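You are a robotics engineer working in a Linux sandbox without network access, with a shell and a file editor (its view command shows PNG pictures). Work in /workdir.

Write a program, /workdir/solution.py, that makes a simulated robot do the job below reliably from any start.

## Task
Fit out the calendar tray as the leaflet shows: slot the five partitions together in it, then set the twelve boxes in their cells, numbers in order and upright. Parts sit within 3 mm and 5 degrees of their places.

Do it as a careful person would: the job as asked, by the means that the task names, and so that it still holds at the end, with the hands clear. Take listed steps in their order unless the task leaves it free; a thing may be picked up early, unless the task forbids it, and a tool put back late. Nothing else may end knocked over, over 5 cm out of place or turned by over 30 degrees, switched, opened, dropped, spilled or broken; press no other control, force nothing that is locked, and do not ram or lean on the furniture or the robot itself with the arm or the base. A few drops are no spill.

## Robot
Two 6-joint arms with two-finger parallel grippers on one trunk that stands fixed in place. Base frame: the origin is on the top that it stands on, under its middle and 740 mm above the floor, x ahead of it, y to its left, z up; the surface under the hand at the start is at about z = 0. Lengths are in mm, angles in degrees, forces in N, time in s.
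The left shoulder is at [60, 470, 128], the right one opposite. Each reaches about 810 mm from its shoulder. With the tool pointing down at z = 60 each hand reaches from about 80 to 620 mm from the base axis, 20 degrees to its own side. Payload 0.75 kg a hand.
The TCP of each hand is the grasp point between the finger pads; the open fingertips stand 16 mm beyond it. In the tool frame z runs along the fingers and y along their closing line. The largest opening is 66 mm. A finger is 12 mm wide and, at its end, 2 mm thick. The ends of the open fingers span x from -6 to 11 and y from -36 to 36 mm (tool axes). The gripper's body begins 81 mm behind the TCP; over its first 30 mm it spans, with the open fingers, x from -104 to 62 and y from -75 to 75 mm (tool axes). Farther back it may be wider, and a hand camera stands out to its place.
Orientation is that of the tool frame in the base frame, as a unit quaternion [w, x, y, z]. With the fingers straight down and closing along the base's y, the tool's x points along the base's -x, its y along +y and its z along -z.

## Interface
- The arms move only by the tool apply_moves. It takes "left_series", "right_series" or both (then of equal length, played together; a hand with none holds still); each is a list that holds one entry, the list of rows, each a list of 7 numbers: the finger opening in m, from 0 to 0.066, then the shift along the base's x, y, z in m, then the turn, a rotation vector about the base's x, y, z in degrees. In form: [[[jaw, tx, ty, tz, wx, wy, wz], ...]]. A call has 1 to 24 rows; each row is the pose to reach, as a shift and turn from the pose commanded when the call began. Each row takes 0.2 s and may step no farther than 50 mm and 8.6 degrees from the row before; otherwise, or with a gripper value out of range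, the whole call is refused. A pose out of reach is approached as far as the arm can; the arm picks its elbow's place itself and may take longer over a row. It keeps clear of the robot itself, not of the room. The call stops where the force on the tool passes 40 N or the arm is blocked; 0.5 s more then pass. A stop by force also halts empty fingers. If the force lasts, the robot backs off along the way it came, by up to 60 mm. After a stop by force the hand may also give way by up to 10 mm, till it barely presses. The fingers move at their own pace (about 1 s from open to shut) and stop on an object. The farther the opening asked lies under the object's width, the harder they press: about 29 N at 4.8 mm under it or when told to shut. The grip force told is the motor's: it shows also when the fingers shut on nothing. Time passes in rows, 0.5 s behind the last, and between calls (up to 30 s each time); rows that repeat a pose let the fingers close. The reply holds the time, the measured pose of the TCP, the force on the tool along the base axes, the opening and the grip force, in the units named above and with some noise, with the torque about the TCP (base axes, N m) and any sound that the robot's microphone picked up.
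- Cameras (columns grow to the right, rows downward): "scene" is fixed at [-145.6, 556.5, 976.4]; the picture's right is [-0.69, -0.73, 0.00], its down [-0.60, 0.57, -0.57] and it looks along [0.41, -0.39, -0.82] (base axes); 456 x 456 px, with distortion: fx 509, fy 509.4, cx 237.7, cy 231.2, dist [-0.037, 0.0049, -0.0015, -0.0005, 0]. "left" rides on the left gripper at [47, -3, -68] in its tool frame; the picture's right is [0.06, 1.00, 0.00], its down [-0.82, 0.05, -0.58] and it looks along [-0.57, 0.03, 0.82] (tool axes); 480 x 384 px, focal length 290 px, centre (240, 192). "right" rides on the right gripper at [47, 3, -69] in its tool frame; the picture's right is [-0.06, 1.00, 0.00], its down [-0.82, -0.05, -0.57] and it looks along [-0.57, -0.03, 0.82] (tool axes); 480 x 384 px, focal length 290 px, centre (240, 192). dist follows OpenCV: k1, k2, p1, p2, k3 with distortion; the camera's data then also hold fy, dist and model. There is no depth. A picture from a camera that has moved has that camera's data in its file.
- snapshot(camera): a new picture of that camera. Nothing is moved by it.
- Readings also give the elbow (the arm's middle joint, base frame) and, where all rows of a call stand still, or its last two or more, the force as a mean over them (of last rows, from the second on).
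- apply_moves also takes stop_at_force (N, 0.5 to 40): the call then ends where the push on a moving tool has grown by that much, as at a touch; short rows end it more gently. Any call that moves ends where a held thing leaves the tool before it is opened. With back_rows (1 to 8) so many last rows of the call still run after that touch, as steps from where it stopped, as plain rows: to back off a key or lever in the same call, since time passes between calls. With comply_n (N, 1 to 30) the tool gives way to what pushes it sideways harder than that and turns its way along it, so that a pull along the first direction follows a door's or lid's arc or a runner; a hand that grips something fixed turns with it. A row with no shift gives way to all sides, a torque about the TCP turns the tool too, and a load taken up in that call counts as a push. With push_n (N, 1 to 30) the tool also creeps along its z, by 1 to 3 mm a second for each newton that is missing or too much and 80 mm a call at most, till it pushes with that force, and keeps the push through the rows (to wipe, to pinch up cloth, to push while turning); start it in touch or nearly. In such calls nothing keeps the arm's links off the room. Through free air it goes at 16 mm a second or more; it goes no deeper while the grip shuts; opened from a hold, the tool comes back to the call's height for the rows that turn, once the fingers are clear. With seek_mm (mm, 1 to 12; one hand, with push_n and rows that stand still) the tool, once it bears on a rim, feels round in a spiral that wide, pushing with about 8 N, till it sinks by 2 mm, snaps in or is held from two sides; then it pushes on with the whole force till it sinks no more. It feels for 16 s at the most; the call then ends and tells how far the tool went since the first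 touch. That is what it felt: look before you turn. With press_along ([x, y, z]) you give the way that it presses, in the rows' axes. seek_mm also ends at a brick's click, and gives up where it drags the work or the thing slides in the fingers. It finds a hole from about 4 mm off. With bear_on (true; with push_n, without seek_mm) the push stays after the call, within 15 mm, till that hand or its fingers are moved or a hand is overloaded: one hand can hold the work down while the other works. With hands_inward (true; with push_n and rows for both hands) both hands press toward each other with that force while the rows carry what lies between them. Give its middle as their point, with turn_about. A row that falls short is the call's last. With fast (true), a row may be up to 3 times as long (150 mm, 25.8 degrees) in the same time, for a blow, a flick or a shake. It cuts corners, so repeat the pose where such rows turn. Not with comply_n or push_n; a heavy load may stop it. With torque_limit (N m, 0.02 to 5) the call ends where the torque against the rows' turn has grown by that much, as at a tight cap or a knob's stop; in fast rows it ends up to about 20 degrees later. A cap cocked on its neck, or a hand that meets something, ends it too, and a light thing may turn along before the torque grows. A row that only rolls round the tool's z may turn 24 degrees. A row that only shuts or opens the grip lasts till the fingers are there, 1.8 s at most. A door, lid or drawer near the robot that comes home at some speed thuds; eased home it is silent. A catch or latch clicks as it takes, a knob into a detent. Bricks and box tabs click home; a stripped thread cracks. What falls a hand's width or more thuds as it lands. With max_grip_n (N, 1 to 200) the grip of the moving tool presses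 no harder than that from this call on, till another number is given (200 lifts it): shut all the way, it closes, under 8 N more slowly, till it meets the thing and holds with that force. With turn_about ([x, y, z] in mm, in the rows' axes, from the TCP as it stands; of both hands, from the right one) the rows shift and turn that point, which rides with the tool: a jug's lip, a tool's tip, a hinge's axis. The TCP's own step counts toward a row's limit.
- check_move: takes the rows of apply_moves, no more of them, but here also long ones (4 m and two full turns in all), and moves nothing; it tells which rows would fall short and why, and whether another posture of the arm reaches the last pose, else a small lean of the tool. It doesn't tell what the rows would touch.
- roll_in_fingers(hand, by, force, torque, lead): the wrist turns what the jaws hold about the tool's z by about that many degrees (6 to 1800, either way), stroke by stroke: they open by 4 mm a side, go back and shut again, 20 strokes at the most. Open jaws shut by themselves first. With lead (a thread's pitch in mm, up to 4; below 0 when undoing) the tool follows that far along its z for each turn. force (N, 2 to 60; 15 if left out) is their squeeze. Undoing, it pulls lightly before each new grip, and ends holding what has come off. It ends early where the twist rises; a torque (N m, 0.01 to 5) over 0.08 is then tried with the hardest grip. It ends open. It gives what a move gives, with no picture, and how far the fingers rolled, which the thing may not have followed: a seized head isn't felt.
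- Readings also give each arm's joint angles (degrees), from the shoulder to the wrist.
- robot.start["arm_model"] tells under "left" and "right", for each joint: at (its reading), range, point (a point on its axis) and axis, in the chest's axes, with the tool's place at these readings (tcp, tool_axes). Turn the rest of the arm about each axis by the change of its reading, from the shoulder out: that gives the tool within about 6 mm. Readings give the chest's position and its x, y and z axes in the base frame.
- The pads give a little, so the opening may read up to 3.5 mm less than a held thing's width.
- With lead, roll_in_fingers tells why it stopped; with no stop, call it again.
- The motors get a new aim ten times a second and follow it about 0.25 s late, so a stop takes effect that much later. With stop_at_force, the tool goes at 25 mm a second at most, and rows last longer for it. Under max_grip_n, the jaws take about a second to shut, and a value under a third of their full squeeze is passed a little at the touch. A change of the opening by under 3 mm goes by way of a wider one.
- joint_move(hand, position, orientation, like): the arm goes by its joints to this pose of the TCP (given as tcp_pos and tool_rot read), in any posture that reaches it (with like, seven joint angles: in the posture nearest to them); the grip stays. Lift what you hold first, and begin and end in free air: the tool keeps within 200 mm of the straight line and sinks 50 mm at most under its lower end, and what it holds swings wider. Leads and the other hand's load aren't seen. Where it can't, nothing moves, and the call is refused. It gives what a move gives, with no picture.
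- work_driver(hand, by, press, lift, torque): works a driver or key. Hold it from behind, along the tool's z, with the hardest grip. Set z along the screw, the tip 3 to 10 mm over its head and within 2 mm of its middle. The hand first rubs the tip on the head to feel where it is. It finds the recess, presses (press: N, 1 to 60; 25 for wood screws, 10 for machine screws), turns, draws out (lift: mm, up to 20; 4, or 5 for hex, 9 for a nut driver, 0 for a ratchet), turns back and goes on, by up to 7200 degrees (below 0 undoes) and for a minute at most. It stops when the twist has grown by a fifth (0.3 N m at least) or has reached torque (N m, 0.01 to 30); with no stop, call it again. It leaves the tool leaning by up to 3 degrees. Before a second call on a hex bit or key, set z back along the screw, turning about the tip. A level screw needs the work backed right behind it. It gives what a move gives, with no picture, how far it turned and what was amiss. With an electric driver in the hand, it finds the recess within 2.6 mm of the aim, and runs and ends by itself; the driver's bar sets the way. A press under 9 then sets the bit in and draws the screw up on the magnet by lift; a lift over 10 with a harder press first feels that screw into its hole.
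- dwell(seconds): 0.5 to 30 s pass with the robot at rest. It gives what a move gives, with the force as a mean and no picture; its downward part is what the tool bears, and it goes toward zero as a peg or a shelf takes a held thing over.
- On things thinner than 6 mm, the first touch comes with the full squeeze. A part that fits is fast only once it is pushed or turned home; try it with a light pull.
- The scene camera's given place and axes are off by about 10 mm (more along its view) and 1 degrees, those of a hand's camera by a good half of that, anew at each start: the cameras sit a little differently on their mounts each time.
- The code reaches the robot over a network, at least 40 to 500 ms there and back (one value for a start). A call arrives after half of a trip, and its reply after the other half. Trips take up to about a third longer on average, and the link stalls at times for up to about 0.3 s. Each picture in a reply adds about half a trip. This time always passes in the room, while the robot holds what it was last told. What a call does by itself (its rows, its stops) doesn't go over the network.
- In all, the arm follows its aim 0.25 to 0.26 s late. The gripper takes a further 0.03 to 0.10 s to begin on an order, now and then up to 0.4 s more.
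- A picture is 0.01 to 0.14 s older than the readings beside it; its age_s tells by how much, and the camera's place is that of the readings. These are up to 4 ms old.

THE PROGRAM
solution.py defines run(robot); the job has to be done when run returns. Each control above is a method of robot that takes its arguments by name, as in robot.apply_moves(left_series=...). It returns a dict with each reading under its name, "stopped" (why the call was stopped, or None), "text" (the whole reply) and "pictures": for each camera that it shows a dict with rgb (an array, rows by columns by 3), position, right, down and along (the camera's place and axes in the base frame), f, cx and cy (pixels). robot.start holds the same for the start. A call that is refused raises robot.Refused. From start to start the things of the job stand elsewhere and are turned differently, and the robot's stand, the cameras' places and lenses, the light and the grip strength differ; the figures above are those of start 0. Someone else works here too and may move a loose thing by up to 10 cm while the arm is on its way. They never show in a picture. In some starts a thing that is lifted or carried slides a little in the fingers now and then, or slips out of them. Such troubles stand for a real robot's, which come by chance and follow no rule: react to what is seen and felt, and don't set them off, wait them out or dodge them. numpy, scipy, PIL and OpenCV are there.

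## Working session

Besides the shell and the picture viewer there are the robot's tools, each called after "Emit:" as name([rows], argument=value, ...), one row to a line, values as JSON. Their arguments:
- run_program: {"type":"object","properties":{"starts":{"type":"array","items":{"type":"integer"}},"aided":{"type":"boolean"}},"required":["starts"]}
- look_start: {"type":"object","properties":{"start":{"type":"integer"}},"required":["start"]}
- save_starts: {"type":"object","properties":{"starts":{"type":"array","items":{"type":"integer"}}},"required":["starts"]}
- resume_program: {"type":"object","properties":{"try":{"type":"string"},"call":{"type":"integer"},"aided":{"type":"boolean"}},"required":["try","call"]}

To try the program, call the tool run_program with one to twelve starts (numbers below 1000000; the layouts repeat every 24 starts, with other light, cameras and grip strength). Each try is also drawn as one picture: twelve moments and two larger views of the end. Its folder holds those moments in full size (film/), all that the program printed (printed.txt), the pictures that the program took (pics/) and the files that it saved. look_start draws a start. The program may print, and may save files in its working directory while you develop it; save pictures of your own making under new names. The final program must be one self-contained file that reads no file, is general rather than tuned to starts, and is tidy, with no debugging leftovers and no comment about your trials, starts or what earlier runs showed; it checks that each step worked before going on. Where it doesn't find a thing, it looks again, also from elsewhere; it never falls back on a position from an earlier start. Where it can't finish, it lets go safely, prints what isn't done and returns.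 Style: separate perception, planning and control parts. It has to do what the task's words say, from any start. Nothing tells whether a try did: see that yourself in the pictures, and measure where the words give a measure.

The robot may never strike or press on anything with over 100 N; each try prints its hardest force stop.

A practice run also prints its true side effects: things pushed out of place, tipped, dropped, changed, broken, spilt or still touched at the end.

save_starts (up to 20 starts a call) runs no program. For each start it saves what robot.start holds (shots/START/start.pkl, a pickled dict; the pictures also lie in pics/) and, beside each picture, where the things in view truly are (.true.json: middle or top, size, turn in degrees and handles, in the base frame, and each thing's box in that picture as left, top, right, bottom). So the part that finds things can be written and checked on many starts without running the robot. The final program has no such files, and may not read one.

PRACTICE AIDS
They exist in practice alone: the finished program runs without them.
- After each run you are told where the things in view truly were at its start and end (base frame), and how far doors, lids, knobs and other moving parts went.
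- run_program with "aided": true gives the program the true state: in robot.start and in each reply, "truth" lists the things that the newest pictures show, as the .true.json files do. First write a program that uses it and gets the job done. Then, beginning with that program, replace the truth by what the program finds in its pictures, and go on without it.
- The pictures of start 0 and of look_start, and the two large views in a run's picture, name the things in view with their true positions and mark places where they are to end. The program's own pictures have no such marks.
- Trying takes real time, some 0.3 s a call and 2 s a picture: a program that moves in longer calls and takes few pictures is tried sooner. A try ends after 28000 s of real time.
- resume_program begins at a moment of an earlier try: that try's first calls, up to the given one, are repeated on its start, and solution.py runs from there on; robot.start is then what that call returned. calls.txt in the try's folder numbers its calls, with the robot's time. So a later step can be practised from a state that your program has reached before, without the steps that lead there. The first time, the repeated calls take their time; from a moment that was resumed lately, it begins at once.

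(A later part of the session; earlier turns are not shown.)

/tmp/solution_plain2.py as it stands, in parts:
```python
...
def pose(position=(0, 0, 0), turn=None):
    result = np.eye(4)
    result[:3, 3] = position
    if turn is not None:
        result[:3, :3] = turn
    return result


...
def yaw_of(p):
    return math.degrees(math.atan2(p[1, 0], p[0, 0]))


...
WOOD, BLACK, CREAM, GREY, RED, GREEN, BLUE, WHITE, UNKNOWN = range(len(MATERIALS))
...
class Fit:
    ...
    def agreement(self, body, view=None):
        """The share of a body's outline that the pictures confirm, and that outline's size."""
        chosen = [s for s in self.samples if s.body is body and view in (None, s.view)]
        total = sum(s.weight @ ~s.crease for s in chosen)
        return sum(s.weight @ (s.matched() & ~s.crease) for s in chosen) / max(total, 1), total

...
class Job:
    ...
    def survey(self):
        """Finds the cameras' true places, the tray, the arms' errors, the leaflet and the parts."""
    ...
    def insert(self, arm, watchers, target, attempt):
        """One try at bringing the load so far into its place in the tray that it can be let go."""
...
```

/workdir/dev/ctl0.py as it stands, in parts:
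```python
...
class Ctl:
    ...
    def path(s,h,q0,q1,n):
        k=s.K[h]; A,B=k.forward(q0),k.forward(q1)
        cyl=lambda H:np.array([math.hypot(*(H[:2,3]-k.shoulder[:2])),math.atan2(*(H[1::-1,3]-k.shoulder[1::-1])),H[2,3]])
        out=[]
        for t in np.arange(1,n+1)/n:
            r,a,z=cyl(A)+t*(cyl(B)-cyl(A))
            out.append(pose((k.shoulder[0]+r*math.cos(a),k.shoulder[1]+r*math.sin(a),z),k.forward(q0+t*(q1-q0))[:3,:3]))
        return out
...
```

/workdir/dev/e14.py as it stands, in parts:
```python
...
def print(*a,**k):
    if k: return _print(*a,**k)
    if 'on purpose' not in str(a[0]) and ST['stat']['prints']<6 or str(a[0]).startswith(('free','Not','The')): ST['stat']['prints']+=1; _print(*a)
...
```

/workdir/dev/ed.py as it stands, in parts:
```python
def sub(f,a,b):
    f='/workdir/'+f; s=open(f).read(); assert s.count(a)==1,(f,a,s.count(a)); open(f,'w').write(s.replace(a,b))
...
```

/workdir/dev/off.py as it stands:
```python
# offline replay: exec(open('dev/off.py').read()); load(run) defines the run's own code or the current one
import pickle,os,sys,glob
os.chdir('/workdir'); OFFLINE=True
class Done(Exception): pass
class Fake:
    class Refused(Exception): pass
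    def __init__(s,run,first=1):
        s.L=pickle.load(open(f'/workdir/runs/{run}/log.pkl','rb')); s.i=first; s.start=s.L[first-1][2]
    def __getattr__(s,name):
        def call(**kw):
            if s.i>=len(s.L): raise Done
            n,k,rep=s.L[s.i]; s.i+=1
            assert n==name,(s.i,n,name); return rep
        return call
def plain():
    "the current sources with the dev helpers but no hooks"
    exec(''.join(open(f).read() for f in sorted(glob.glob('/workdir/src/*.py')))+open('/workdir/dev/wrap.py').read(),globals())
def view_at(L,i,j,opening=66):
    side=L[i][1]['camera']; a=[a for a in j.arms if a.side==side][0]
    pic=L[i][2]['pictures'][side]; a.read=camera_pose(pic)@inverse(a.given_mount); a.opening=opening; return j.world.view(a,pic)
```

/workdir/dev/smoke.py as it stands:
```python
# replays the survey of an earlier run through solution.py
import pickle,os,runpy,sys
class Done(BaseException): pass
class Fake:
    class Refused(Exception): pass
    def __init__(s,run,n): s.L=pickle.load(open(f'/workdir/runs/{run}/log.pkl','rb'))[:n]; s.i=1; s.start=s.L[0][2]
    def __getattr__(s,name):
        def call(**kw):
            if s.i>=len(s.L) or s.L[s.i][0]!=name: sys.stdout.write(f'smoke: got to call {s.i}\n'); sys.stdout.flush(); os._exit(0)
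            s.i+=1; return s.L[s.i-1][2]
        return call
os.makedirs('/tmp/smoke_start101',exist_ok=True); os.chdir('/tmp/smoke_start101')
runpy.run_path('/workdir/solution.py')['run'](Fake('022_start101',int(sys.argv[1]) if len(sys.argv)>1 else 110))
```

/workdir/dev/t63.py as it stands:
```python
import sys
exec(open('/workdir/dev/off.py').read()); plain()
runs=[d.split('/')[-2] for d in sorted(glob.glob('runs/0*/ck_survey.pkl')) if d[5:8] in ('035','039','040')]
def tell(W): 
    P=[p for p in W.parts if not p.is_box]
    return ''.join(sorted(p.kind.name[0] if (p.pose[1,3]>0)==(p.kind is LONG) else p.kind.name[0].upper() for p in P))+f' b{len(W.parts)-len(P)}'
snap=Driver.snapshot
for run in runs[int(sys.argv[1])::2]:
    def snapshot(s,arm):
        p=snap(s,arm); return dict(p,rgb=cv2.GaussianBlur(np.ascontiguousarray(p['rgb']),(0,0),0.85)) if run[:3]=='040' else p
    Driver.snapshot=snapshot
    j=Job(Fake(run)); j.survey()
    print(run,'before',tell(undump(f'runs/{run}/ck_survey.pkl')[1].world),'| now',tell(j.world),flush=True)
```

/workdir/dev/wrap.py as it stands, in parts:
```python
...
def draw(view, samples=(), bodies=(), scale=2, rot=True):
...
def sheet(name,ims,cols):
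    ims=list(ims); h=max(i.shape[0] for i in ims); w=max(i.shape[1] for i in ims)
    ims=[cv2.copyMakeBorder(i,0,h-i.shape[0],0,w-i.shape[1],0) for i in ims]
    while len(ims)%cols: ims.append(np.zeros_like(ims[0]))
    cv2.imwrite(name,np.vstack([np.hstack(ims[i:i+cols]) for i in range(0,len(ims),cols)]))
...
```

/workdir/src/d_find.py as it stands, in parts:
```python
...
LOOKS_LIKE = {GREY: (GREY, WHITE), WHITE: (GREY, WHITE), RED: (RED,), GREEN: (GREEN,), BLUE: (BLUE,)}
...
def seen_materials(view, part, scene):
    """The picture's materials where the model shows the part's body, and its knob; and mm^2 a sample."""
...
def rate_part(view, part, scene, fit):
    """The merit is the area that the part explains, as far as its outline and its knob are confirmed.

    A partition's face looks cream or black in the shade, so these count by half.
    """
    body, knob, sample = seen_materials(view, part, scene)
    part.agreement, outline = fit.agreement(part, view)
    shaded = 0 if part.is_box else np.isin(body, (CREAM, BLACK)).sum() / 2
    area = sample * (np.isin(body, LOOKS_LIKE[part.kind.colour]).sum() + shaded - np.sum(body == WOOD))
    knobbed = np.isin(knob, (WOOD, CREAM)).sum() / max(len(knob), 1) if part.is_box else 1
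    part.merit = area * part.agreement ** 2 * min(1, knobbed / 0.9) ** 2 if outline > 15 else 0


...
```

```bash
cd /workdir && cat src/i_job.py
```

```text
# =====================================================================================
# The job
# =====================================================================================

# Poses (x, y, z, yaw, lean) of the right hand.
REST = (250, -350, 240, 0, 0)
SURVEY = [(300, -190, 280, -165, -20), (340, -170, 280, 150, -20), (220, -270, 280, 100, -20),
          (380, -270, 280, 70, -10), (380, -390, 280, 30, -10), (360, -510, 280, -10, -15), (260, -350, 280, -95, -15)]


class Job:
    ROUNDS, SPARE_TRIES, LOOKS_A_PART = 3, 5, 4
    TRIES_A_SEARCH, TRIES_AN_ENTRY, TRIES_A_PRESS = 8, 6, 5
    SCAN_TURNS = (15, -15, 30, -30, 0)
    SURELY_INSIDE = 11.0

    def __init__(self, robot):
        self.arms = [Arm(side, robot.start) for side in ("left", "right")]
        self.world = World(self.arms)
        self.planner, self.driver = Planner(self.arms, self.world), Driver(robot, self.world)
        self.scans_left, self.looked_at = {kind: list(self.SCAN_TURNS) for kind in KINDS}, []

    # ---- Getting about and looking

    def other(self, arm):
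        return self.arms[1 - self.arms.index(arm)]

    def go(self, arm, goal):
        route = self.planner.route(arm, goal)
        if not route:
            raise Trouble("there is no free way")
        self.driver.travel({arm: route})

    def rest(self, *arms):
        """Takes these hands out of the way; where one is hemmed in, the other hand makes room first."""
        for arm in arms:
            if np.linalg.norm(difference(arm.read, arm.posed(*REST))[:3]) > 40:
                if not self.planner.route(arm, arm.posed(*REST)):
                    self.go(self.other(arm), self.other(arm).posed(*REST))
                self.go(arm, arm.posed(*REST))

    def aim_camera(self, arm, point, options, hands=()):
        """Takes a hand to the first of these viewpoints that it can get to; tells whether there was one."""
        arm.jaw = WIDEST
        for hand in itertools.islice(self.planner.viewpoint(arm, point, options, hands), 5):
            route = self.planner.route(arm, hand)
            if route:
                self.driver.travel({arm: route})
                return True
        return False

    def look_at(self, point, options):
        """A view of a point by the nearer hand that can take one."""
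        for arm in sorted(self.arms, key=lambda arm: np.linalg.norm(point - arm.kinematics.shoulder)):
            if not arm.load:
                if not self.other(arm).load:
                    self.rest(self.other(arm))
                if self.aim_camera(arm, point, options):
                    return self.driver.look(arm)
        raise Trouble("there is no place to look from")

    def look_around(self, point, distances):
        """Views of a point from all sides that a hand can get to."""
        views = []
        for bearing in (-90, 180, 0, 90):
            with contextlib.suppress(Trouble):
                views.append(self.look_at(point, [(bearing + aside, slope, distance) for distance in distances
                                                  for aside in (0, 25, -25) for slope in (55, 45, 65, 75)]))
        if not views:
            raise Trouble("there is no place to look from")
        return views

    def scan(self, turn):
        """Views of the whole table, with the hands turned by so many degrees from their usual way."""
        views = []
        for x, y, z, yaw, lean in SURVEY:
            routes = {arm: self.planner.route(arm, arm.posed(x, y, z, yaw + turn, lean)) for arm in self.arms}
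            routes = {arm: route for arm, route in routes.items() if route}
            if routes:
                self.driver.travel(routes)
                views += [self.driver.look(arm) for arm in routes]
        self.rest(*self.arms)
        return views

    def survey(self):
        """Finds the cameras' true places, the tray, the arms' errors, the leaflet and the parts."""
        self.rest(*self.arms)
        views = self.scan(0)
        for arm in self.arms:
            own = [view for view in views if view.side == arm.side]
            arm.mount, arm.tint = locate_camera(own, arm.mount), table_tint(own)
            for view in own:
                view.mount, view.tint = arm.mount, arm.tint
                view.cover_fingers(WIDEST)
        if not self.world.find_tray(views) and not self.world.find_tray(self.scan(20)):
            raise Trouble("the tray isn't to be seen")
        for arm in self.arms:
            for bearing, distance in ((40, 290), (90, 250), (130, 270), (0, 220)):
                options = [(arm.sign * (bearing + aside), slope, distance)
                           for aside in (0, 15, -15) for slope in (60, 50, 70)]
                if self.aim_camera(arm, self.world.tray.pose[:3, 3], options):
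                    self.world.calibrate(self.driver.look(arm))
            self.rest(arm)
        self.world.calibration.anchor()
        self.world.refresh(views)
        self.world.find_leaflet(views)
        self.world.update(views)
        self.world.note_racks()

    def close_view(self, part):
        """A view of a loose part, from another side with each look at its place.

        A box shows its size best from over its ends.
        """
        earlier = sum(np.linalg.norm(part.middle - point) < 20 for point in self.looked_at)
        self.looked_at.append(part.middle)
        turns = np.roll((90, -90, -60, 60, 120, -120, -30, 30, 150, -150, 0, 180), -2 * earlier)
        bearing, slopes = (yaw_of(part.pose) - 90, (70, 60, 50)) if part.is_box else (yaw_of(part.pose), (55, 65, 45))
        return self.look_at(part.middle, [(bearing + turn, slope, distance)
                                          for distance in (230, 290) for turn in turns for slope in slopes])

    def examine(self, part):
        """Looks at a loose part till two looks agree on what it is; tells whether it, or one like it, stands there."""
        for _ in range(self.LOOKS_A_PART):
            kind, believed = part.kind, part.pose
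            if not self.world.recognise(self.close_view(part), part):
                return False
            if part.kind is kind and abs(step_between(believed, part.pose)[5]) < 45:
                break
        return True

    def search(self, kind):
        """Looks around where a part went missing, or else all over the table; gives a box that lies awry."""
        world = self.world
        if kind in world.last_seen:
            views = self.look_around(world.last_seen.pop(kind), (320, 270, 220))
        elif self.scans_left[kind]:
            views = self.scan(self.scans_left[kind].pop(0))
        else:
            raise Trouble("it isn't to be seen anywhere")
        world.update(views)
        if kind.is_box and not any(part.kind is kind for part in world.loose()):
            for point in itertools.islice(spot_strays(world.evidences(views, kind)), 3):
                with contextlib.suppress(Trouble):
                    part = world.add_fallen(self.look_around(point, (200, 250, 310)), kind, point)
                    if part:
                        return part
        return None

    def find(self, kind):
        """A loose part of this kind that has just been seen from close by."""
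        world, examined = self.world, []
        for part in world.loose():
            if part.kind is kind and part.has_fallen:
                world.forget(part, part.middle)
        for _ in range(self.TRIES_A_SEARCH):
            alike = [part for part in world.loose() if part.kind.colour == kind.colour and part not in examined
                     and not part.has_fallen and self.planner.awkwardness(part) < np.inf]
            part = min(alike, key=lambda part: (part.kind is not kind, self.planner.awkwardness(part)), default=None)
            if part is None or part.kind is not kind and kind in world.last_seen:
                part = self.search(kind)
                if part:
                    return part
            else:
                examined.append(part)
                if self.examine(part) and part.kind is kind:
                    return part
        raise Trouble("it isn't to be seen")

    # ---- Handling

    def pick(self, part, move):
        arm, grip, driver = move.arm, move.grip, self.driver
        aims = (40, 29) if not part.is_box else (31, 20, 8) if grip.width < BOX_HEIGHT else (55, 42, 20)
        self.rest(self.other(arm))
        arm.jaw = WIDEST
        self.go(arm, self.planner.aloft(arm, raised(part.pose @ grip.hand, aims[0] + 10)))
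        if not self.world.confirm(driver.look(arm), part):
            raise Trouble("it isn't where it was")
        arm.jaw, hand = gap_for(grip.width), part.pose @ grip.hand
        driver.home_in(arm, hand, aims, approach(hand))
        if not driver.lower(arm, hand, (0,) if part.is_box else (14, 0), approach(hand)):
            raise Trouble("something is in the fingers' way")
        driver.set_jaw(arm, 0, grip.force)
        arm.load, arm.grip, arm.width = part, inverse(part.pose) @ self.world.hand(arm), grip.width
        arm.source, part.seat = Source(part.pose, part.seat, self.world.hand(arm)), None
        self.check_grip(arm)
        driver.lift(arm, 36)
        self.check_grip(arm)

    @staticmethod
    def check_grip(arm):
        if not arm.holds:
            raise Trouble("it isn't in the fingers")

    def sight(self, arm, watchers):
        """Measures the load against the tray, and with that its place in the hand."""
        self.check_grip(arm)
        if not self.world.track(arm, [self.driver.look(each) for each in (arm, *watchers)]):
            raise Trouble("it can't be made out in the hand")

    def take_aim(self, arm, watchers, target):
        self.sight(arm, watchers)
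        if not self.planner.can_place(arm, target):
            raise Trouble("it hangs askew in the fingers")

    def post_watcher(self, arm, target):
        """Puts the other hand where it sees the load from the side, and elsewhere with each try at that load."""
        tries = len(self.planner.failed[arm.load.kind])
        turns = np.roll((60, -60, 120, -120, 45, -45, 135, -135, 30, -30, 150, -150), 2 - 2 * tries)
        options = [(yaw_of(target) + turn, slope, distance)
                   for distance in (240, 280, 320) for slope in (45, 35) for turn in turns]
        hands = [raised(target @ arm.grip, height) for height in (0, 40, 80)]
        posted = self.aim_camera(self.other(arm), apply(target, (0, 0, 45)), options, hands)
        return [self.other(arm)] if posted else []

    def insert(self, arm, watchers, target, attempt):
        """One try at bringing the load so far into its place in the tray that it can be let go."""
        driver, part, path = self.driver, arm.load, self.planner.entry(arm, target, attempt)
        driver.home_in(arm, path[0] @ arm.grip, (20,))
        self.take_aim(arm, watchers, target)
        driver.home_in(arm, path[0] @ arm.grip, (10, 0))
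        driver.glide(arm, [placed @ arm.grip for placed in path[1:]], pace=2)
        if not part.is_box:
            driver.make_up_depth(arm)
            self.check_entry(arm, watchers, target)
        driver.lower(arm, target @ arm.grip, (10, -1))
        part.pose = self.world.hand(arm) @ inverse(arm.grip)
        if step_between(target, part.pose)[2] > self.SURELY_INSIDE:
            self.check_entry(arm, watchers, target)

    def check_entry(self, arm, watchers, target):
        """Looks whether the load has entered; if not, turns it level, so that it won't wedge on its way out."""
        self.sight(arm, watchers)
        if not has_entered(arm.load, target):
            self.driver.glide(arm, [raised(target, foot_heights(arm.load, target).max() + 1) @ arm.grip], pace=2)
            raise Trouble("it has caught on an edge")

    def enter(self, arm, watchers, target):
        """Tries again and again till the load is in its place, or has left the fingers there."""
        for attempt in range(self.TRIES_AN_ENTRY):
            try:
                return self.insert(arm, watchers, target, attempt)
            except Trouble:
                if not arm.holds:
                    return
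                self.driver.lift(arm, (target @ arm.grip)[2, 3] + 70 - self.world.hand(arm)[2, 3])
                if not self.planner.can_place(arm, target):
                    break
        raise Trouble("it won't go in")

    def press(self, part, target):
        arm, hand = self.planner.pressing(part, target)
        if arm is None:
            raise Trouble("no hand can press it home")
        self.rest(self.other(arm))
        arm.jaw, proud = 0, foot_heights(part, target).max()
        self.go(arm, self.planner.aloft(arm, hand))
        self.driver.home_in(arm, hand, (proud + 20, proud + 8))
        self.driver.lower(arm, hand, [*np.arange(proud - 6, 0, -8), -3])
        self.driver.lift(arm, 36)

    def seated_view(self, part, turn):
        """A view of a part in the tray from its side; `turn` picks another one."""
        turns = np.roll((70, -70, 110, -110, 50, -50, 130, -130), -turn)
        return self.look_at(part.middle, [(yaw_of(part.pose) + aside, slope, distance)
                                          for distance in (230, 290) for aside in turns for slope in (50, 60, 40)])

    def settle(self, part, views):
        """Sees that a part which was let go in the tray has gone home, and presses it there if it hasn't."""
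        target = self.world.place_of(part.seat)
        for attempt in range(self.TRIES_A_PRESS):
            if self.world.measure_seated(part, views):
                if sits_at(part, target):
                    part.pose = target
                    return
                if has_entered(part, target):
                    self.press(part, target)
            views = [self.seated_view(part, attempt)]
        part.seat = None
        raise Trouble("it hasn't gone home")

    def set_down(self, arm, target):
        """Stands the load on the table or in its rack."""
        self.driver.home_in(arm, target @ arm.grip, (55,))
        self.take_aim(arm, [], target)
        self.driver.home_in(arm, target @ arm.grip, (35, 16))
        self.driver.lower(arm, target @ arm.grip, (6, -2))
        arm.load.pose = target

    def place(self, arm, target, seat):
        part = arm.load
        above = target if seat is None else raised(self.planner.entry(arm, target, 0)[0], 30)
        self.go(arm, self.planner.aloft(arm, above @ arm.grip))
        if seat is None:
            self.set_down(arm, target)
            self.let_go(arm)
            return
        watchers = self.post_watcher(arm, target)
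        self.enter(arm, watchers, target)
        part.seat = seat
        self.let_go(arm)
        self.settle(part, [self.driver.look(each) for each in (arm, *watchers)])

    def let_go(self, arm):
        arm.load, arm.meant = None, arm.read
        self.driver.set_jaw(arm, gap_for(arm.width))
        self.driver.lift(arm, 36)

    def lay_down(self, arm, hands):
        """Lowers the hand to one of these poses till its load bears there, however it hangs, and lets go."""
        for hand in hands:
            route = self.planner.route(arm, self.planner.aloft(arm, hand))
            if route:
                self.driver.travel({arm: route})
                self.driver.home_in(arm, hand, (60, 45))
                self.driver.lower(arm, hand, range(30, -5, -8))
                self.world.forget(arm.load, (hand @ inverse(arm.grip))[:3, 3])
                self.let_go(arm)
                return
        raise Trouble("there is no room to put it down")

    def put_back(self, arm):
        """Takes the load back to where it stood, by sight or else as it was lifted; failing that, to bare table."""
        source = arm.source
        self.rest(self.other(arm))
        if tilt_of(source.pose) < 5:
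            with contextlib.suppress(Trouble):
                self.place(arm, source.pose, source.seat)
        if arm.holds:
            held = standing(self.world.hand(arm) @ inverse(arm.grip), arm.load.shape)
            hands = [pose((x, y, held[2, 3]), held[:3, :3]) @ arm.grip for x, y in self.world.bare_spots(arm.load)]
            self.lay_down(arm, hands if source.seat else [source.hand, *hands])

    def free_hands(self):
        """After a trouble, puts away what the hands still hold, and opens those that have lost their load."""
        for arm in self.arms:
            if arm.holds:
                self.put_back(arm)
            if arm.load:
                if arm.load.is_box:
                    self.world.forget(arm.load, self.world.hand(arm)[:3, 3])
                arm.load.pose = arm.source.pose
                self.let_go(arm)

    # ---- The steps

    def stand_up(self, part):
        """Takes a box that lies awry to bare table, and turns it upright or part of the way there."""
        move = self.planner.righting(part) if part.is_box else None
        if move is None:
            raise Trouble("no hand can take it to its place")
        self.planner.failed[part.kind].append(move.grip)
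        self.pick(part, move)
        self.lay_down(move.arm, [move.target @ move.arm.grip])
        self.planner.failed[part.kind].clear()

    def fill(self, kind):
        """Brings a part of this kind to the farthest of its free seats, which leaves the nearer ones as stopovers.

        A box that no grip takes there is stood up instead, for the next try.
        """
        part = self.find(kind)
        seat = max(self.world.free_seats([kind]),
                   key=lambda seat: np.linalg.norm(self.world.place_of(seat)[:2, 3] - part.pose[:2, 3]))
        if has_entered(part, self.world.place_of(seat)):
            views, part.seat = [self.seated_view(part, 0)], seat
            self.settle(part, views)
        while part.seat is not seat:
            move = self.planner.next_move(part, seat) if tilt_of(part.pose) < 45 else None
            if move is None:
                self.stand_up(part)
                return
            self.planner.failed[kind].append(move.grip)
            self.pick(part, move)
            self.place(move.arm, move.target, move.seat)
            self.planner.failed[kind].clear()

    def inspect(self, kinds):
        """Sees that the seated parts of these kinds are still home."""
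        tray = self.world.tray.pose
        views = [self.look_at(apply(tray, (along, 0, RIM)), [(yaw_of(tray) + turn + aside, slope, 270)
                                                             for aside in (0, 25, -25) for slope in (55, 65, 45)])
                 for along, turn in ((-30, 40), (30, 140))]
        for part in [part for part in self.world.parts if part.seat and part.kind in kinds]:
            self.settle(part, views)

    def attempt(self, name, step, *arguments):
        """Runs a step with free hands; tells whether it worked. A fit with nothing to go on raises ValueError."""
        try:
            self.free_hands()
            step(*arguments)
            return True
        except (Trouble, ValueError) as trouble:
            print(f"{name}: {trouble}")
            return False

    def complete(self, kinds, must_wait):
        """Fills the seats of these kinds in their order; where they `must_wait`, none is passed over."""
        for _ in range(self.ROUNDS):
            for kind in kinds:
                for _ in range(len(self.world.free_seats([kind])) + self.SPARE_TRIES):
                    if self.world.free_seats([kind]):
                        self.attempt(kind.name, self.fill, kind)
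                if must_wait and self.world.free_seats([kind]):
                    break
            if self.attempt("inspection", self.inspect, kinds) and not self.world.free_seats(kinds):
                return True
        return not self.world.free_seats(kinds)

    def run(self):
        if self.attempt("survey", self.survey) and self.complete((LONG, SHORT), must_wait=True):
            self.complete(BOXES, must_wait=False)

    def finish(self):
        """Takes the hands away, empty, and says what is left to do."""
        for _ in range(3):
            if self.attempt("withdrawing", self.rest, *self.arms):
                break
        missing = [seat.kind.name for seat in self.world.free_seats()]
        print(f"Not done: {', '.join(missing)}." if missing else "The tray is fitted out.")


def run(robot):
    job = Job(robot)
    try:
        job.run()
    finally:
        job.finish()
```

```bash
cd /workdir && cat src/e_world.py && cat dev/wrap.py | head -60
```

```text
# =====================================================================================
# Perception: what is known of the table
# =====================================================================================

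class World:
    """The tray, the leaflet, the parts and the hands, as the pictures so far have shown them."""

    def __init__(self, arms):
        self.arms = arms
        self.calibration = Calibration({arm.side: arm.kinematics for arm in arms})
        self.tray, self.leaflet, self.parts, self.racks = self.calibration.tray, None, [], []
        self.last_seen = {}

    def hand(self, arm):
        return self.calibration.hand(arm.side, arm.joints)

    def place_of(self, seat):
        return self.tray.pose @ seat.pose

    def free_seats(self, kinds=KINDS):
        return [seat for seat in SEATS if seat.kind in kinds and all(part.seat is not seat for part in self.parts)]

    def loose(self):
        return [part for part in self.parts if not part.seat]

    def bodies(self):
        return [self.tray, *self.parts]

    def surroundings(self):
        """The leaflet, the wall behind it, the robot's mast and the arms' bases."""
        posts = [((0, 0), 24, 900), ((0, 0), 42, 100), *((arm.kinematics.shoulder, 60, 160) for arm in self.arms)]
        fixed = [Frame(np.eye(4), [block((at[0] - half, at[0] + half), (at[1] - half, at[1] + half), (0, top), UNKNOWN)
                                   for at, half, top in posts])]
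        if self.leaflet:
            foot = flat_pose(*self.leaflet.pose[:2, 3], 0, yaw_of(self.leaflet.pose))
            fixed += [Frame(self.leaflet.pose, [block((-210, 210), (0, 150), (0, 297), UNKNOWN)]),
                      Frame(foot, [block((-900, 900), (205, 500), (0, 900), UNKNOWN)])]
        return fixed

    def bare_spots(self, part):
        """Places before and behind the tray with room for a box."""
        obstacles = Obstacles(self.others(part) + self.surroundings() + self.racks)
        spots = apply(self.tray.pose, [(x, y, 10) for x in range(-200, 201, 25) for y in (-190, -165, -140, 140, 160)])
        return [spot[:2] for spot in spots if obstacles.distance(spot[None]) > 44]

    def view(self, arm, picture):
        """A hand's picture, without what the hands hide."""
        view = View(picture, Frame(self.hand(arm)), arm.mount, arm.tint)
        view.side, view.joints = arm.side, arm.joints
        view.cover_fingers(arm.opening)
        for other in self.arms:
            if other is not arm and view.project(self.hand(other)[:3, 3])[1] > 150:
                view.cover(self.hand(other), finger_shape(other.opening), 4)
        return view

    def refresh(self, views):
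        for view in views:
            view.carrier.pose = self.calibration.hand(view.side, view.joints)

    def fittings(self):
        """The tray and the partitions in it: what the hands are measured against."""
        return [self.tray, *(part for part in self.parts if part.seat and not part.is_box)]

    def calibrate(self, view):
        """Learns from a view of the tray where the hand is; tells whether the view confirmed the tray."""
        fit = Fit([(view, body, self.bodies()) for body in self.fittings()], [self.calibration.expect(view)]).run(45)
        agreement, outline = fit.agreement(self.tray)
        if agreement > 0.7 and outline > 60:
            self.calibration.learn(view, fit)
        self.refresh([view])
        return agreement > 0.7 and outline > 60

    def find_tray(self, views):
        spotted = sorted(((*spot_tray(view), view) for view in views), key=lambda spot: -spot[0])
        for index, (_, self.tray.pose, view) in enumerate(spotted[:6]):
            if self.calibrate(view):
                for rating, _, other in spotted[index + 1:]:
                    if rating > 0.8:
                        self.calibrate(other)
                return True
        return False

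    def find_leaflet(self, views):
        leaflet = Frame(self.tray.pose @ pose((0, 205, 4), rotation((-30, 0, 0))), LEAFLET)
        prior = Prior(leaflet, leaflet.pose, spread(15, 15, 1, 2, 0.2, 3))
        Fit([(view, leaflet, [leaflet, *self.bodies()]) for view in views], [prior]).run(40)
        self.leaflet = leaflet

    def note_racks(self):
        """The racks lie under the partitions as these stand at first."""
        self.racks = [Frame(part.pose, [block(part.kind.size[0] * np.array([-0.4, 0.4]), (-38, 38),
                                              (-RACK_FLOOR, RACK_HEIGHT - RACK_FLOOR), UNKNOWN)])
                      for part in self.parts if not part.is_box]

    def others(self, part):
        return [body for body in self.bodies() if body is not part]

    def refine(self, view, part):
        """Fits a loose part where it is believed to be; tells whether it is there."""
        for leeway in (3, 7):
            trial = fit_part(view, Part(part.kind, part.pose), self.others(part), leeway)
            if trial.agreement > part.needed_agreement:
                part.pose = trial.pose
                return True
        return False

    def confirm(self, view, part):
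        """Fits a part that is about to be gripped; tells whether it is what, and stands as, it was believed to."""
        believed = part.pose
        if not self.refine(view, part):
            return False
        seen = identify(view, lookalikes(part), self.others(part)) if part.is_box and not part.has_fallen else part
        return seen.kind is part.kind and np.abs(step_between(believed, seen.pose)).max() < 12

    def recognise(self, view, part):
        """Finds out anew what a loose part is and how it stands; if it is gone, what else the view shows."""
        best = fit_part(view, identify(view, lookalikes(part), self.others(part)), self.others(part), leeway=2)
        if best.agreement < part.needed_agreement or not credible(best):
            self.update([view], doubted=part)
            return False
        part.kind, part.shape, part.pose = best.kind, best.shape, best.pose
        return True

    def forget(self, part, near):
        self.parts.remove(part)
        self.last_seen[part.kind] = np.array([*near[:2], 30])

    def update(self, views, doubted=None):
        """Forgets the loose parts that aren't where the views should show them, and finds those not known."""
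        for part in self.loose():
            clear = [view for view in views if clearness(view, [part]) > 0.7]
            if part is doubted or clear and not any(self.refine(view, part) for view in clear):
                self.forget(part, part.middle)
        fixed, found = Obstacles(self.surroundings()), find_parts(views, self.parts, self.tray)
        self.parts += [part for part in found if fixed.distance(part.middle[None]) > 12]

    def evidences(self, views, kind):
        return [Evidence(view, kind.colour, self.bodies() + self.surroundings()) for view in views]

    def add_fallen(self, views, kind, near):
        """The box of this kind that the views show lying near a point; None if they show none."""
        part = identify_fallen(self.evidences(views, kind), kind, near, self.bodies())
        if not credible(part):
            return None
        self.parts.append(part)
        return part

    def _fit_load(self, arm, views, leeway, swing):
        """Fits the hands to the tray and the load to its hand, in which it may have swung, and slid by `leeway` mm."""
        part, scene = arm.load, self.bodies()
        priors = [self.calibration.expect(view) for view in views]
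        held = turned_about(PINCH, (0, swing, 0)) @ inverse(arm.grip)
        part.pose = views[0].carrier.pose @ held
        sliding = (spread(leeway, 0.4, leeway, 0.5 * leeway, 2 * leeway, 2 * leeway) if part.is_box
                   else spread(leeway, 0.3, leeway, 0.5, leeway, 0.3))
        transfer = step_transfer(pose(-PINCH) @ held)
        priors.append(Prior(part, held, transfer @ sliding @ transfer.T, views[0].carrier))
        fit = Fit([(view, body, scene) for view in views for body in (part, *self.fittings())], priors)
        return fit.run(min(8 * leeway, 45))

    def _fit_seated(self, part, views, leeway):
        """Fits the hands to the tray and a part to its place there, over which it may stand by `leeway` mm."""
        priors = [self.calibration.expect(view) for view in views]
        tilts = np.minimum(leeway / (RAD * part.kind.size[1::-1]), 4 if part.is_box else (0.7, 4))
        priors.append(Prior(part, part.pose, spread(1, 1, leeway, *tilts, 2 if part.is_box else 0.3)))
        sights = [(view, body, self.bodies()) for view in views for body in dict.fromkeys((part, *self.fittings()))]
        return Fit(sights, priors).run(min(8 * leeway, 45))

    def measure_seated(self, part, views):
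        """Measures a part that has been let go in the tray; tells whether the views showed it there."""
        last = part.pose
        for part.pose, leeway in ((self.place_of(part.seat), 2), (last, 6)):
            fit = self._fit_seated(part, views, leeway)
            if fit.agreement(part)[0] > 0.65 and fit.confirms(part, self.tray):
                return True
        part.pose = last
        return False

    def track(self, arm, views):
        """Measures the hands and the load, the holding hand's view first; tells whether the views agreed."""
        for leeway, swing in ((3, 0), (7, 0), (7, 15), (7, -15)):
            fit = self._fit_load(arm, views, leeway, swing)
            if fit.confirms(arm.load, self.tray):
                for view in views:
                    self.calibration.learn(view, fit)
                arm.grip = inverse(arm.load.pose) @ self.hand(arm)
                return True
        arm.load.pose = self.hand(arm) @ inverse(arm.grip)
        return False


# ---------------- dev wrapper ----------------
import pickle,time,sys,os,io,traceback
from collections import Counter
def wrapped(a): return (a+180)%360-180
np.set_printoptions(linewidth=200,suppress=True,precision=2)
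LOG=open('dev.txt','w') if not globals().get('OFFLINE') else sys.stdout
def say(*a): print(*a,file=LOG,flush=True)
def _ids():
    G=globals(); d={id(v):k for k,v in G.items() if isinstance(v,type) and v.__module__==Frame.__module__}
    for k in ('LONG','SHORT','TRAY','LEAFLET'): d[id(G[k])]=k
    for k in ('BOXES','SEATS'):
        for i,v in enumerate(G[k]): d[id(v)]=f'{k}[{i}]'
    return d
def dump(obj,name):
    ids=_ids()
    class P(pickle.Pickler):
        def persistent_id(s,o): return 'ROBOT' if isinstance(o,Spy) else ids.get(id(o))
    with open(name,'wb') as f: P(f).dump(obj)
class Old:
    def __new__(c,*a): return object.__new__(c)
def undump(name,robot=None):
    class U(pickle.Unpickler):
        def persistent_load(s,k): return robot if k=='ROBOT' else Old if k=='Grip' else eval(k)
    return U(open(name,'rb')).load()
class Spy:
    def __init__(s,robot,n=0): s.r=robot; s.start=robot.start; s.Refused=robot.Refused; s.log=[('start',{},robot.start)]; s.n=n; s.truth={}; s.last=robot.start
    def __getattr__(s,name):
        def call(**kw):
            s.n+=1; rep=getattr(s.r,name)(**kw); s.log.append((name,kw,rep))
            if 'time_s' in rep: s.last=rep
            if rep.get('truth'): s.truth=rep['truth']
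            if rep.get('stopped'): say(f'   [{s.n}] STOPPED',rep['stopped'])
            t=rep.get('text','')
            for l in t.split('\n'):
                if l and not l.startswith(('time_s','left_','right_','chest','truth','left joints','right joints')) and name!='snapshot': say(f'   [{s.n}] text:',l[:200])
            return rep
        return call
    def save(s): pickle.dump(s.log,open('log.pkl','wb'))
def draw(view, samples=(), bodies=(), scale=2, rot=True):
    im=cv2.resize(view.rgb[:,:,::-1],None,fx=scale,fy=scale,interpolation=cv2.INTER_CUBIC)
    cov=cv2.resize(view.covered,None,fx=scale,fy=scale,interpolation=cv2.INTER_NEAREST)>0
    im[cov]=im[cov]//2+np.array([60,0,60],np.uint8)
    P=lambda p:tuple(np.clip(np.rint(((np.asarray(p)+.5)*scale-.5)*16),-1e6,1e6).astype(int).tolist())
    for b in bodies:
        for s in b.shape:
            px,d=view.project(apply(b.pose,s.edges))
            for e,dd in zip(px,d):
                if dd.min()>10: cv2.line(im,P(e[0]),P(e[1]),(255,255,0),1,cv2.LINE_AA,4)
    for s in samples:
        if s.view is not view: continue
        px=view.project(apply(s.body.pose,s.points))[0]
        for p,m,c in zip(px,s.matched(),s.crease):
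            cv2.circle(im,P(p),20,((255,255,0) if c else (0,255,0)) if m else ((255,0,255) if c else (0,0,255)),-1,cv2.LINE_AA,4)
    return np.ascontiguousarray(im[::-1,::-1]) if rot and im.shape[0]!=im.shape[1] else im
def sheet(name,ims,cols):
    ims=list(ims); h=max(i.shape[0] for i in ims); w=max(i.shape[1] for i in ims)
    ims=[cv2.copyMakeBorder(i,0,h-i.shape[0],0,w-i.shape[1],0) for i in ims]
    while len(ims)%cols: ims.append(np.zeros_like(ims[0]))
```

```bash
cd /workdir && cat > dev/t64.py <<'E'
import sys
exec(open('/workdir/dev/off.py').read()); plain()
run=sys.argv[1]
keep={}
fp=find_parts
def find_parts(views,known,tray):
    keep['views']=views; r=fp(views,known,tray); return r
idf=identify
def identify(view,options,others):
    p=idf(view,options,others); p.view=view; p.oth=list(others); return p
j=Job(Fake(run)); j.survey()
ims=[]
for p in j.world.parts:
    if not p.is_box:
        body,knob,s=seen_materials(p.view,p,[p,*p.oth])
        print(p.kind.name,p.pose[:3,3],round(yaw_of(p.pose)),'agree',round(p.agreement,2),'merit',round(p.merit),{k:round(v*s) for k,v in Counter(body.tolist()).items()})
        ims.append(draw(p.view,bodies=[p],scale=1))
print(dict(GREY=GREY,WHITE=WHITE,CREAM=CREAM,BLACK=BLACK,WOOD=WOOD))
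sheet('/workdir/view/ph.png',ims,3)
E
python dev/t64.py 035_start322; tail -5 dev/wrap.py | head -3; ls view | tail -5
```

```text
short partition [ 431.48 -363.97    5.34] 91 agree 0.97 merit 1526 {2: 70, 3: 1589, 0: 2}
short partition [ 467.79 -363.14    5.34] 91 agree 0.94 merit 1780 {2: 72, 3: 2009, 0: 20}
long partition [459.58 247.15   4.69] 79 agree 0.98 merit 2460 {3: 2541, 2: 77, 0: 33, 7: 27}
short partition [ 503.63 -362.94    5.18] 91 agree 0.89 merit 1856 {2: 125, 3: 2344, 0: 47}
long partition [494.66 239.93   4.78] 79 agree 0.94 merit 2810 {3: 3136, 2: 156, 0: 64, 1: 6, 7: 6}
long partition [429.75 530.86   5.32] -180 agree 0.83 merit 428 {1: 1093, 2: 41, 3: 49, 6: 1}
{'GREY': 3, 'WHITE': 7, 'CREAM': 2, 'BLACK': 1, 'WOOD': 0}
    if not hasattr(W,'last_seen'): W.last_seen={}
    j.scans_left={k:list(j.SCAN_TURNS) for k in KINDS}
    if not hasattr(W,'racks'): W.racks=[]
t5029.png
t52.png
t56.png
t58.png
t59.png
```

View /workdir/view/ph.png

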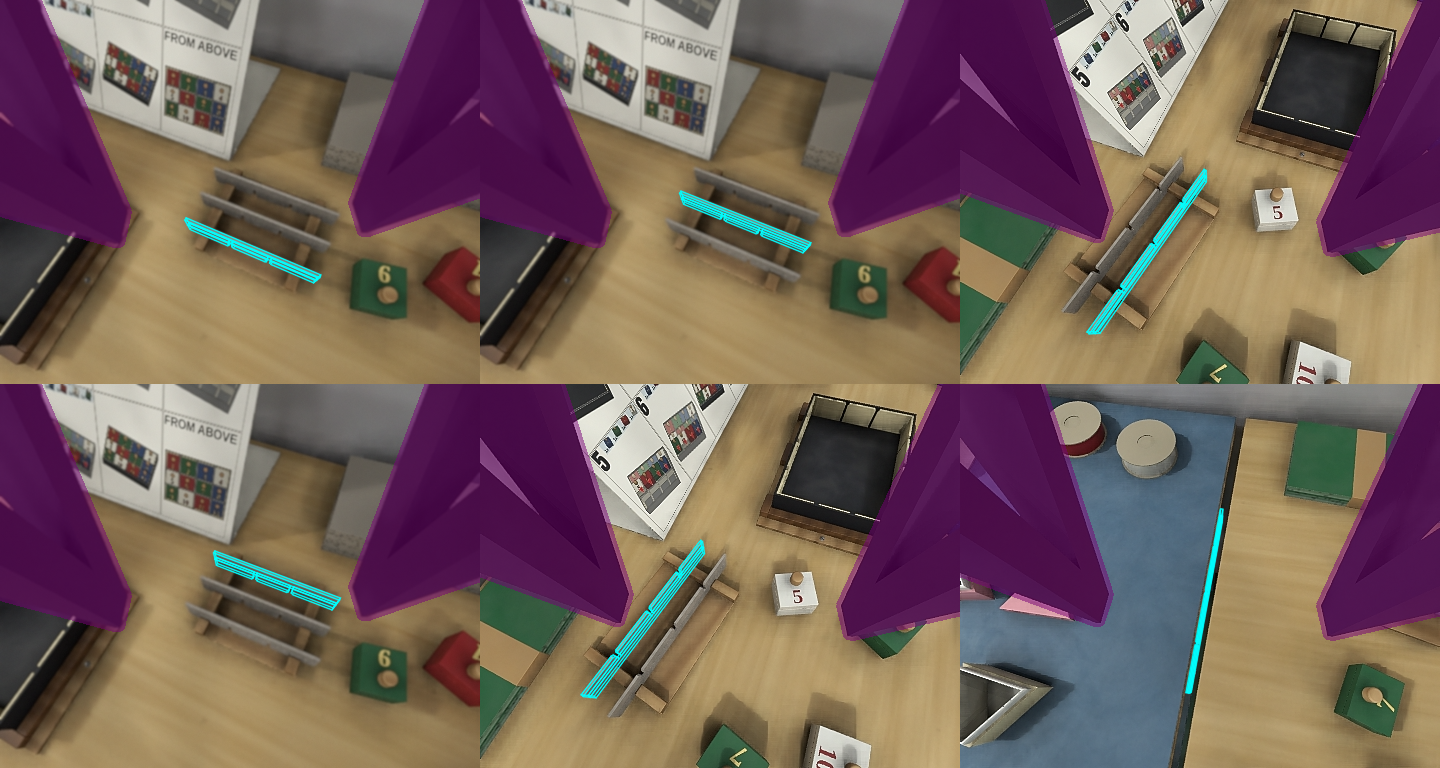

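```bash
cd /workdir && cat > dev/t65.py <<'E'
exec(open('/workdir/dev/t61.py').read().split('for name,f in V')[0])
def mk2(cols,cap):
    def f(r):
        ok,a,m,b,ft,s,dx=r
        if m==0 and a<.3: return 0
        g=np.isin(b,(GREY,WHITE)).sum()
        return s*(g+min(np.isin(b,cols).sum()/2,cap*g)-np.sum(b==WOOD))*a**2
    return f
V={'old':lambda r:r[2],'both':mk2((CREAM,BLACK),1e9),'cream':mk2((CREAM,),1e9),'black':mk2((BLACK,),1e9),'both cap1':mk2((CREAM,BLACK),1),'both cap.5':mk2((CREAM,BLACK),.5)}
exec('for name,f in V'+open('/workdir/dev/t61.py').read().split('for name,f in V')[1])
for name,f in V.items():
    R=[]
    for run,i,l,c,rows in D:
        t=max((r for r in rows if r[0]),key=f); w=max((r for r in rows if not r[0]),key=f)
        if c: R.append((round(float(max(f(w),0)/max(f(t),1)),2),run[:3]+run[9:],'L' if l else 'S',round(f(t))))
    print(name,sorted(R)[::-1][:4])
E
python dev/t65.py
```

```text
old          | close L n173 wrong 2 >.85 4 low 2 | close S n283 wrong 1 >.85 2 low 1 | far L n201 wrong 10 >.85 23 low 5 | far S n508 wrong 4 >.85 27 low 9
both         | close L n173 wrong 0 >.85 3 low 0 | close S n283 wrong 1 >.85 2 low 0 | far L n201 wrong 2 >.85 16 low 0 | far S n508 wrong 6 >.85 33 low 0
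cream        | close L n173 wrong 0 >.85 3 low 0 | close S n283 wrong 1 >.85 2 low 0 | far L n201 wrong 2 >.85 16 low 0 | far S n508 wrong 5 >.85 33 low 2
black        | close L n173 wrong 2 >.85 5 low 0 | close S n283 wrong 0 >.85 1 low 0 | far L n201 wrong 3 >.85 21 low 0 | far S n508 wrong 4 >.85 25 low 1
both cap1    | close L n173 wrong 0 >.85 2 low 0 | close S n283 wrong 1 >.85 2 low 0 | far L n201 wrong 2 >.85 16 low 0 | far S n508 wrong 6 >.85 33 low 0
both cap.5   | close L n173 wrong 1 >.85 5 low 0 | close S n283 wrong 1 >.85 2 low 0 | far L n201 wrong 2 >.85 16 low 0 | far S n508 wrong 6 >.85 33 low 0
old [(17.39, '034300', 'S', 29), (4.48, '040417', 'L', 53), (1.4, '040417', 'L', 154), (0.96, '034302', 'S', 1274)]
both [(1.01, '034302', 'S', 1291), (0.92, '035317', 'L', 1247), (0.91, '022105', 'L', 1791), (0.88, '040417', 'L', 1216)]
cream [(1.01, '034302', 'S', 1291), (0.95, '040417', 'L', 991), (0.92, '035317', 'L', 1158), (0.88, '035314', 'S', 866)]
black [(1.2, '040417', 'L', 301), (1.11, '040417', 'L', 296), (1.0, '035317', 'L', 934), (0.96, '034302', 'S', 1272)]
both cap1 [(1.01, '034302', 'S', 1291), (0.92, '035317', 'L', 1247), (0.91, '022105', 'L', 1791), (0.87, '035314', 'S', 888)]
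both cap.5 [(1.03, '040417', 'L', 427), (1.01, '034302', 'S', 1291), (0.92, '035317', 'L', 1247), (0.91, '022105', 'L', 1791)]
```

```bash
cd /workdir && python - <<'E'
import sys; sys.path.insert(0,'dev')
from ed import sub
sub('src/d_find.py','''    A partition's face looks cream or black in the shade, so these count by half.
    """
    body, knob, sample = seen_materials(view, part, scene)
    part.agreement, outline = fit.agreement(part, view)
    shaded = 0 if part.is_box else np.isin(body, (CREAM, BLACK)).sum() / 2
    area = sample * (np.isin(body, LOOKS_LIKE[part.kind.colour]).sum() + shaded - np.sum(body == WOOD))
''','''    A partition's face looks cream or black in the shade, so these count by half, up to the amount of its plain grey.
    """
    body, knob, sample = seen_materials(view, part, scene)
    part.agreement, outline = fit.agreement(part, view)
    plain = np.isin(body, LOOKS_LIKE[part.kind.colour]).sum()
    shaded = 0 if part.is_box else min(np.isin(body, (CREAM, BLACK)).sum() / 2, plain)
    area = sample * (plain + shaded - np.sum(body == WOOD))
''')
E
grep -n "plain" src/*.py
(python dev/t63.py 0 > /tmp/t63_0.txt 2>&1 &) ; python dev/t63.py 1 > /tmp/t63_1.txt 2>&1; sleep 20; cat /tmp/t63_0.txt /tmp/t63_1.txt | sort
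```

```text
src/d_find.py:141:    """The merit is the area that the part explains, as far as its outline and its knob are confirmed.
src/d_find.py:143:    A partition's face looks cream or black in the shade, so these count by half, up to the amount of its plain grey.
src/d_find.py:147:    plain = np.isin(body, LOOKS_LIKE[part.kind.colour]).sum()
src/d_find.py:148:    shaded = 0 if part.is_box else min(np.isin(body, (CREAM, BLACK)).sum() / 2, plain)
src/d_find.py:149:    area = sample * (plain + shaded - np.sum(body == WOOD))
src/d_find.py:180:    """The part that explains the picture best, among the options and those near the best of them."""
src/d_strays.py:25:    """The places, the likeliest first, where the views show about a box's bulk of unexplained colour."""
src/d_strays.py:36:    """The pose, about its middle, of the block that explains most of the evidence near a point."""
src/d_strays.py:56:    """Fits a box in all its ways to move, and rates it by the area that it explains."""
src/d_strays.py:71:    """The box near a point, turned in the way that explains the views best."""
src/g_planning.py:277:        """Ways over everything between two poses, the plainest first."""
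src/h_control.py:158:        """Pushes on by as much as the hand has stayed over its aim, unless it is plainly blocked."""
035_start312 before llsss b12 | now llsss b12
035_start313 before llsss b12 | now llsss b12
035_start314 before llsss b12 | now llsss b12
035_start315 before llsss b12 | now llsss b12
035_start316 before llsss b12 | now llsss b12
035_start317 before llsss b12 | now llsss b12
035_start318 before llsss b12 | now llsss b12
035_start319 before llsss b12 | now llsss b12
035_start320 before llsss b12 | now llsss b12
035_start321 before llsss b12 | now llsss b12
035_start322 before llsss b12 | now llsss b12
035_start323 before llsss b12 | now llsss b12
039_start5019 before llsss b12 | now llsss b12
039_start5029 before llsss b12 | now llsss b12
039_start5034 before llsss b12 | now llsss b12
040_start401 before llsss b11 | now llsss b11
040_start403 before llsss b12 | now llsss b12
040_start405 before llsss b12 | now llsss b12
040_start407 before llsss b12 | now llsss b12
040_start409 before llsss b12 | now llsss b12
040_start411 before llsss b12 | now llsss b12
040_start413 before llsss b12 | now llsss b12
040_start415 before llsss b12 | now llsss b12
040_start417 before llsss b12 | now llsss b12
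040_start419 before llsss b12 | now llsss b12
040_start421 before llsss b12 | now llsss b12
040_start423 before llsss b12 | now llsss b12
```

```bash
cd /workdir && sed -n 138,153p src/d_find.py && cat src/*.py > solution.py && awk 'length>120' solution.py | head; wc -l solution.py; python dev/smoke.py; cp solution.py /tmp/solution_plain3.py; rm -rf /tmp/src_041; cp -r src /tmp/src_041; grep -n "open(\|pickle\|truth\|imwrite" solution.py; ls runs | tail -3
```

```text
def rate_part(view, part, scene, fit):
    """The merit is the area that the part explains, as far as its outline and its knob are confirmed.

    A partition's face looks cream or black in the shade, so these count by half, up to the amount of its plain grey.
    """
    body, knob, sample = seen_materials(view, part, scene)
    part.agreement, outline = fit.agreement(part, view)
    plain = np.isin(body, LOOKS_LIKE[part.kind.colour]).sum()
    shaded = 0 if part.is_box else min(np.isin(body, (CREAM, BLACK)).sum() / 2, plain)
    area = sample * (plain + shaded - np.sum(body == WOOD))
    knobbed = np.isin(knob, (WOOD, CREAM)).sum() / max(len(knob), 1) if part.is_box else 1
    part.merit = area * part.agreement ** 2 * min(1, knobbed / 0.9) ** 2 if outline > 15 else 0


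2201 solution.py
smoke: got to call 110
040_start419
040_start421
040_start423
```

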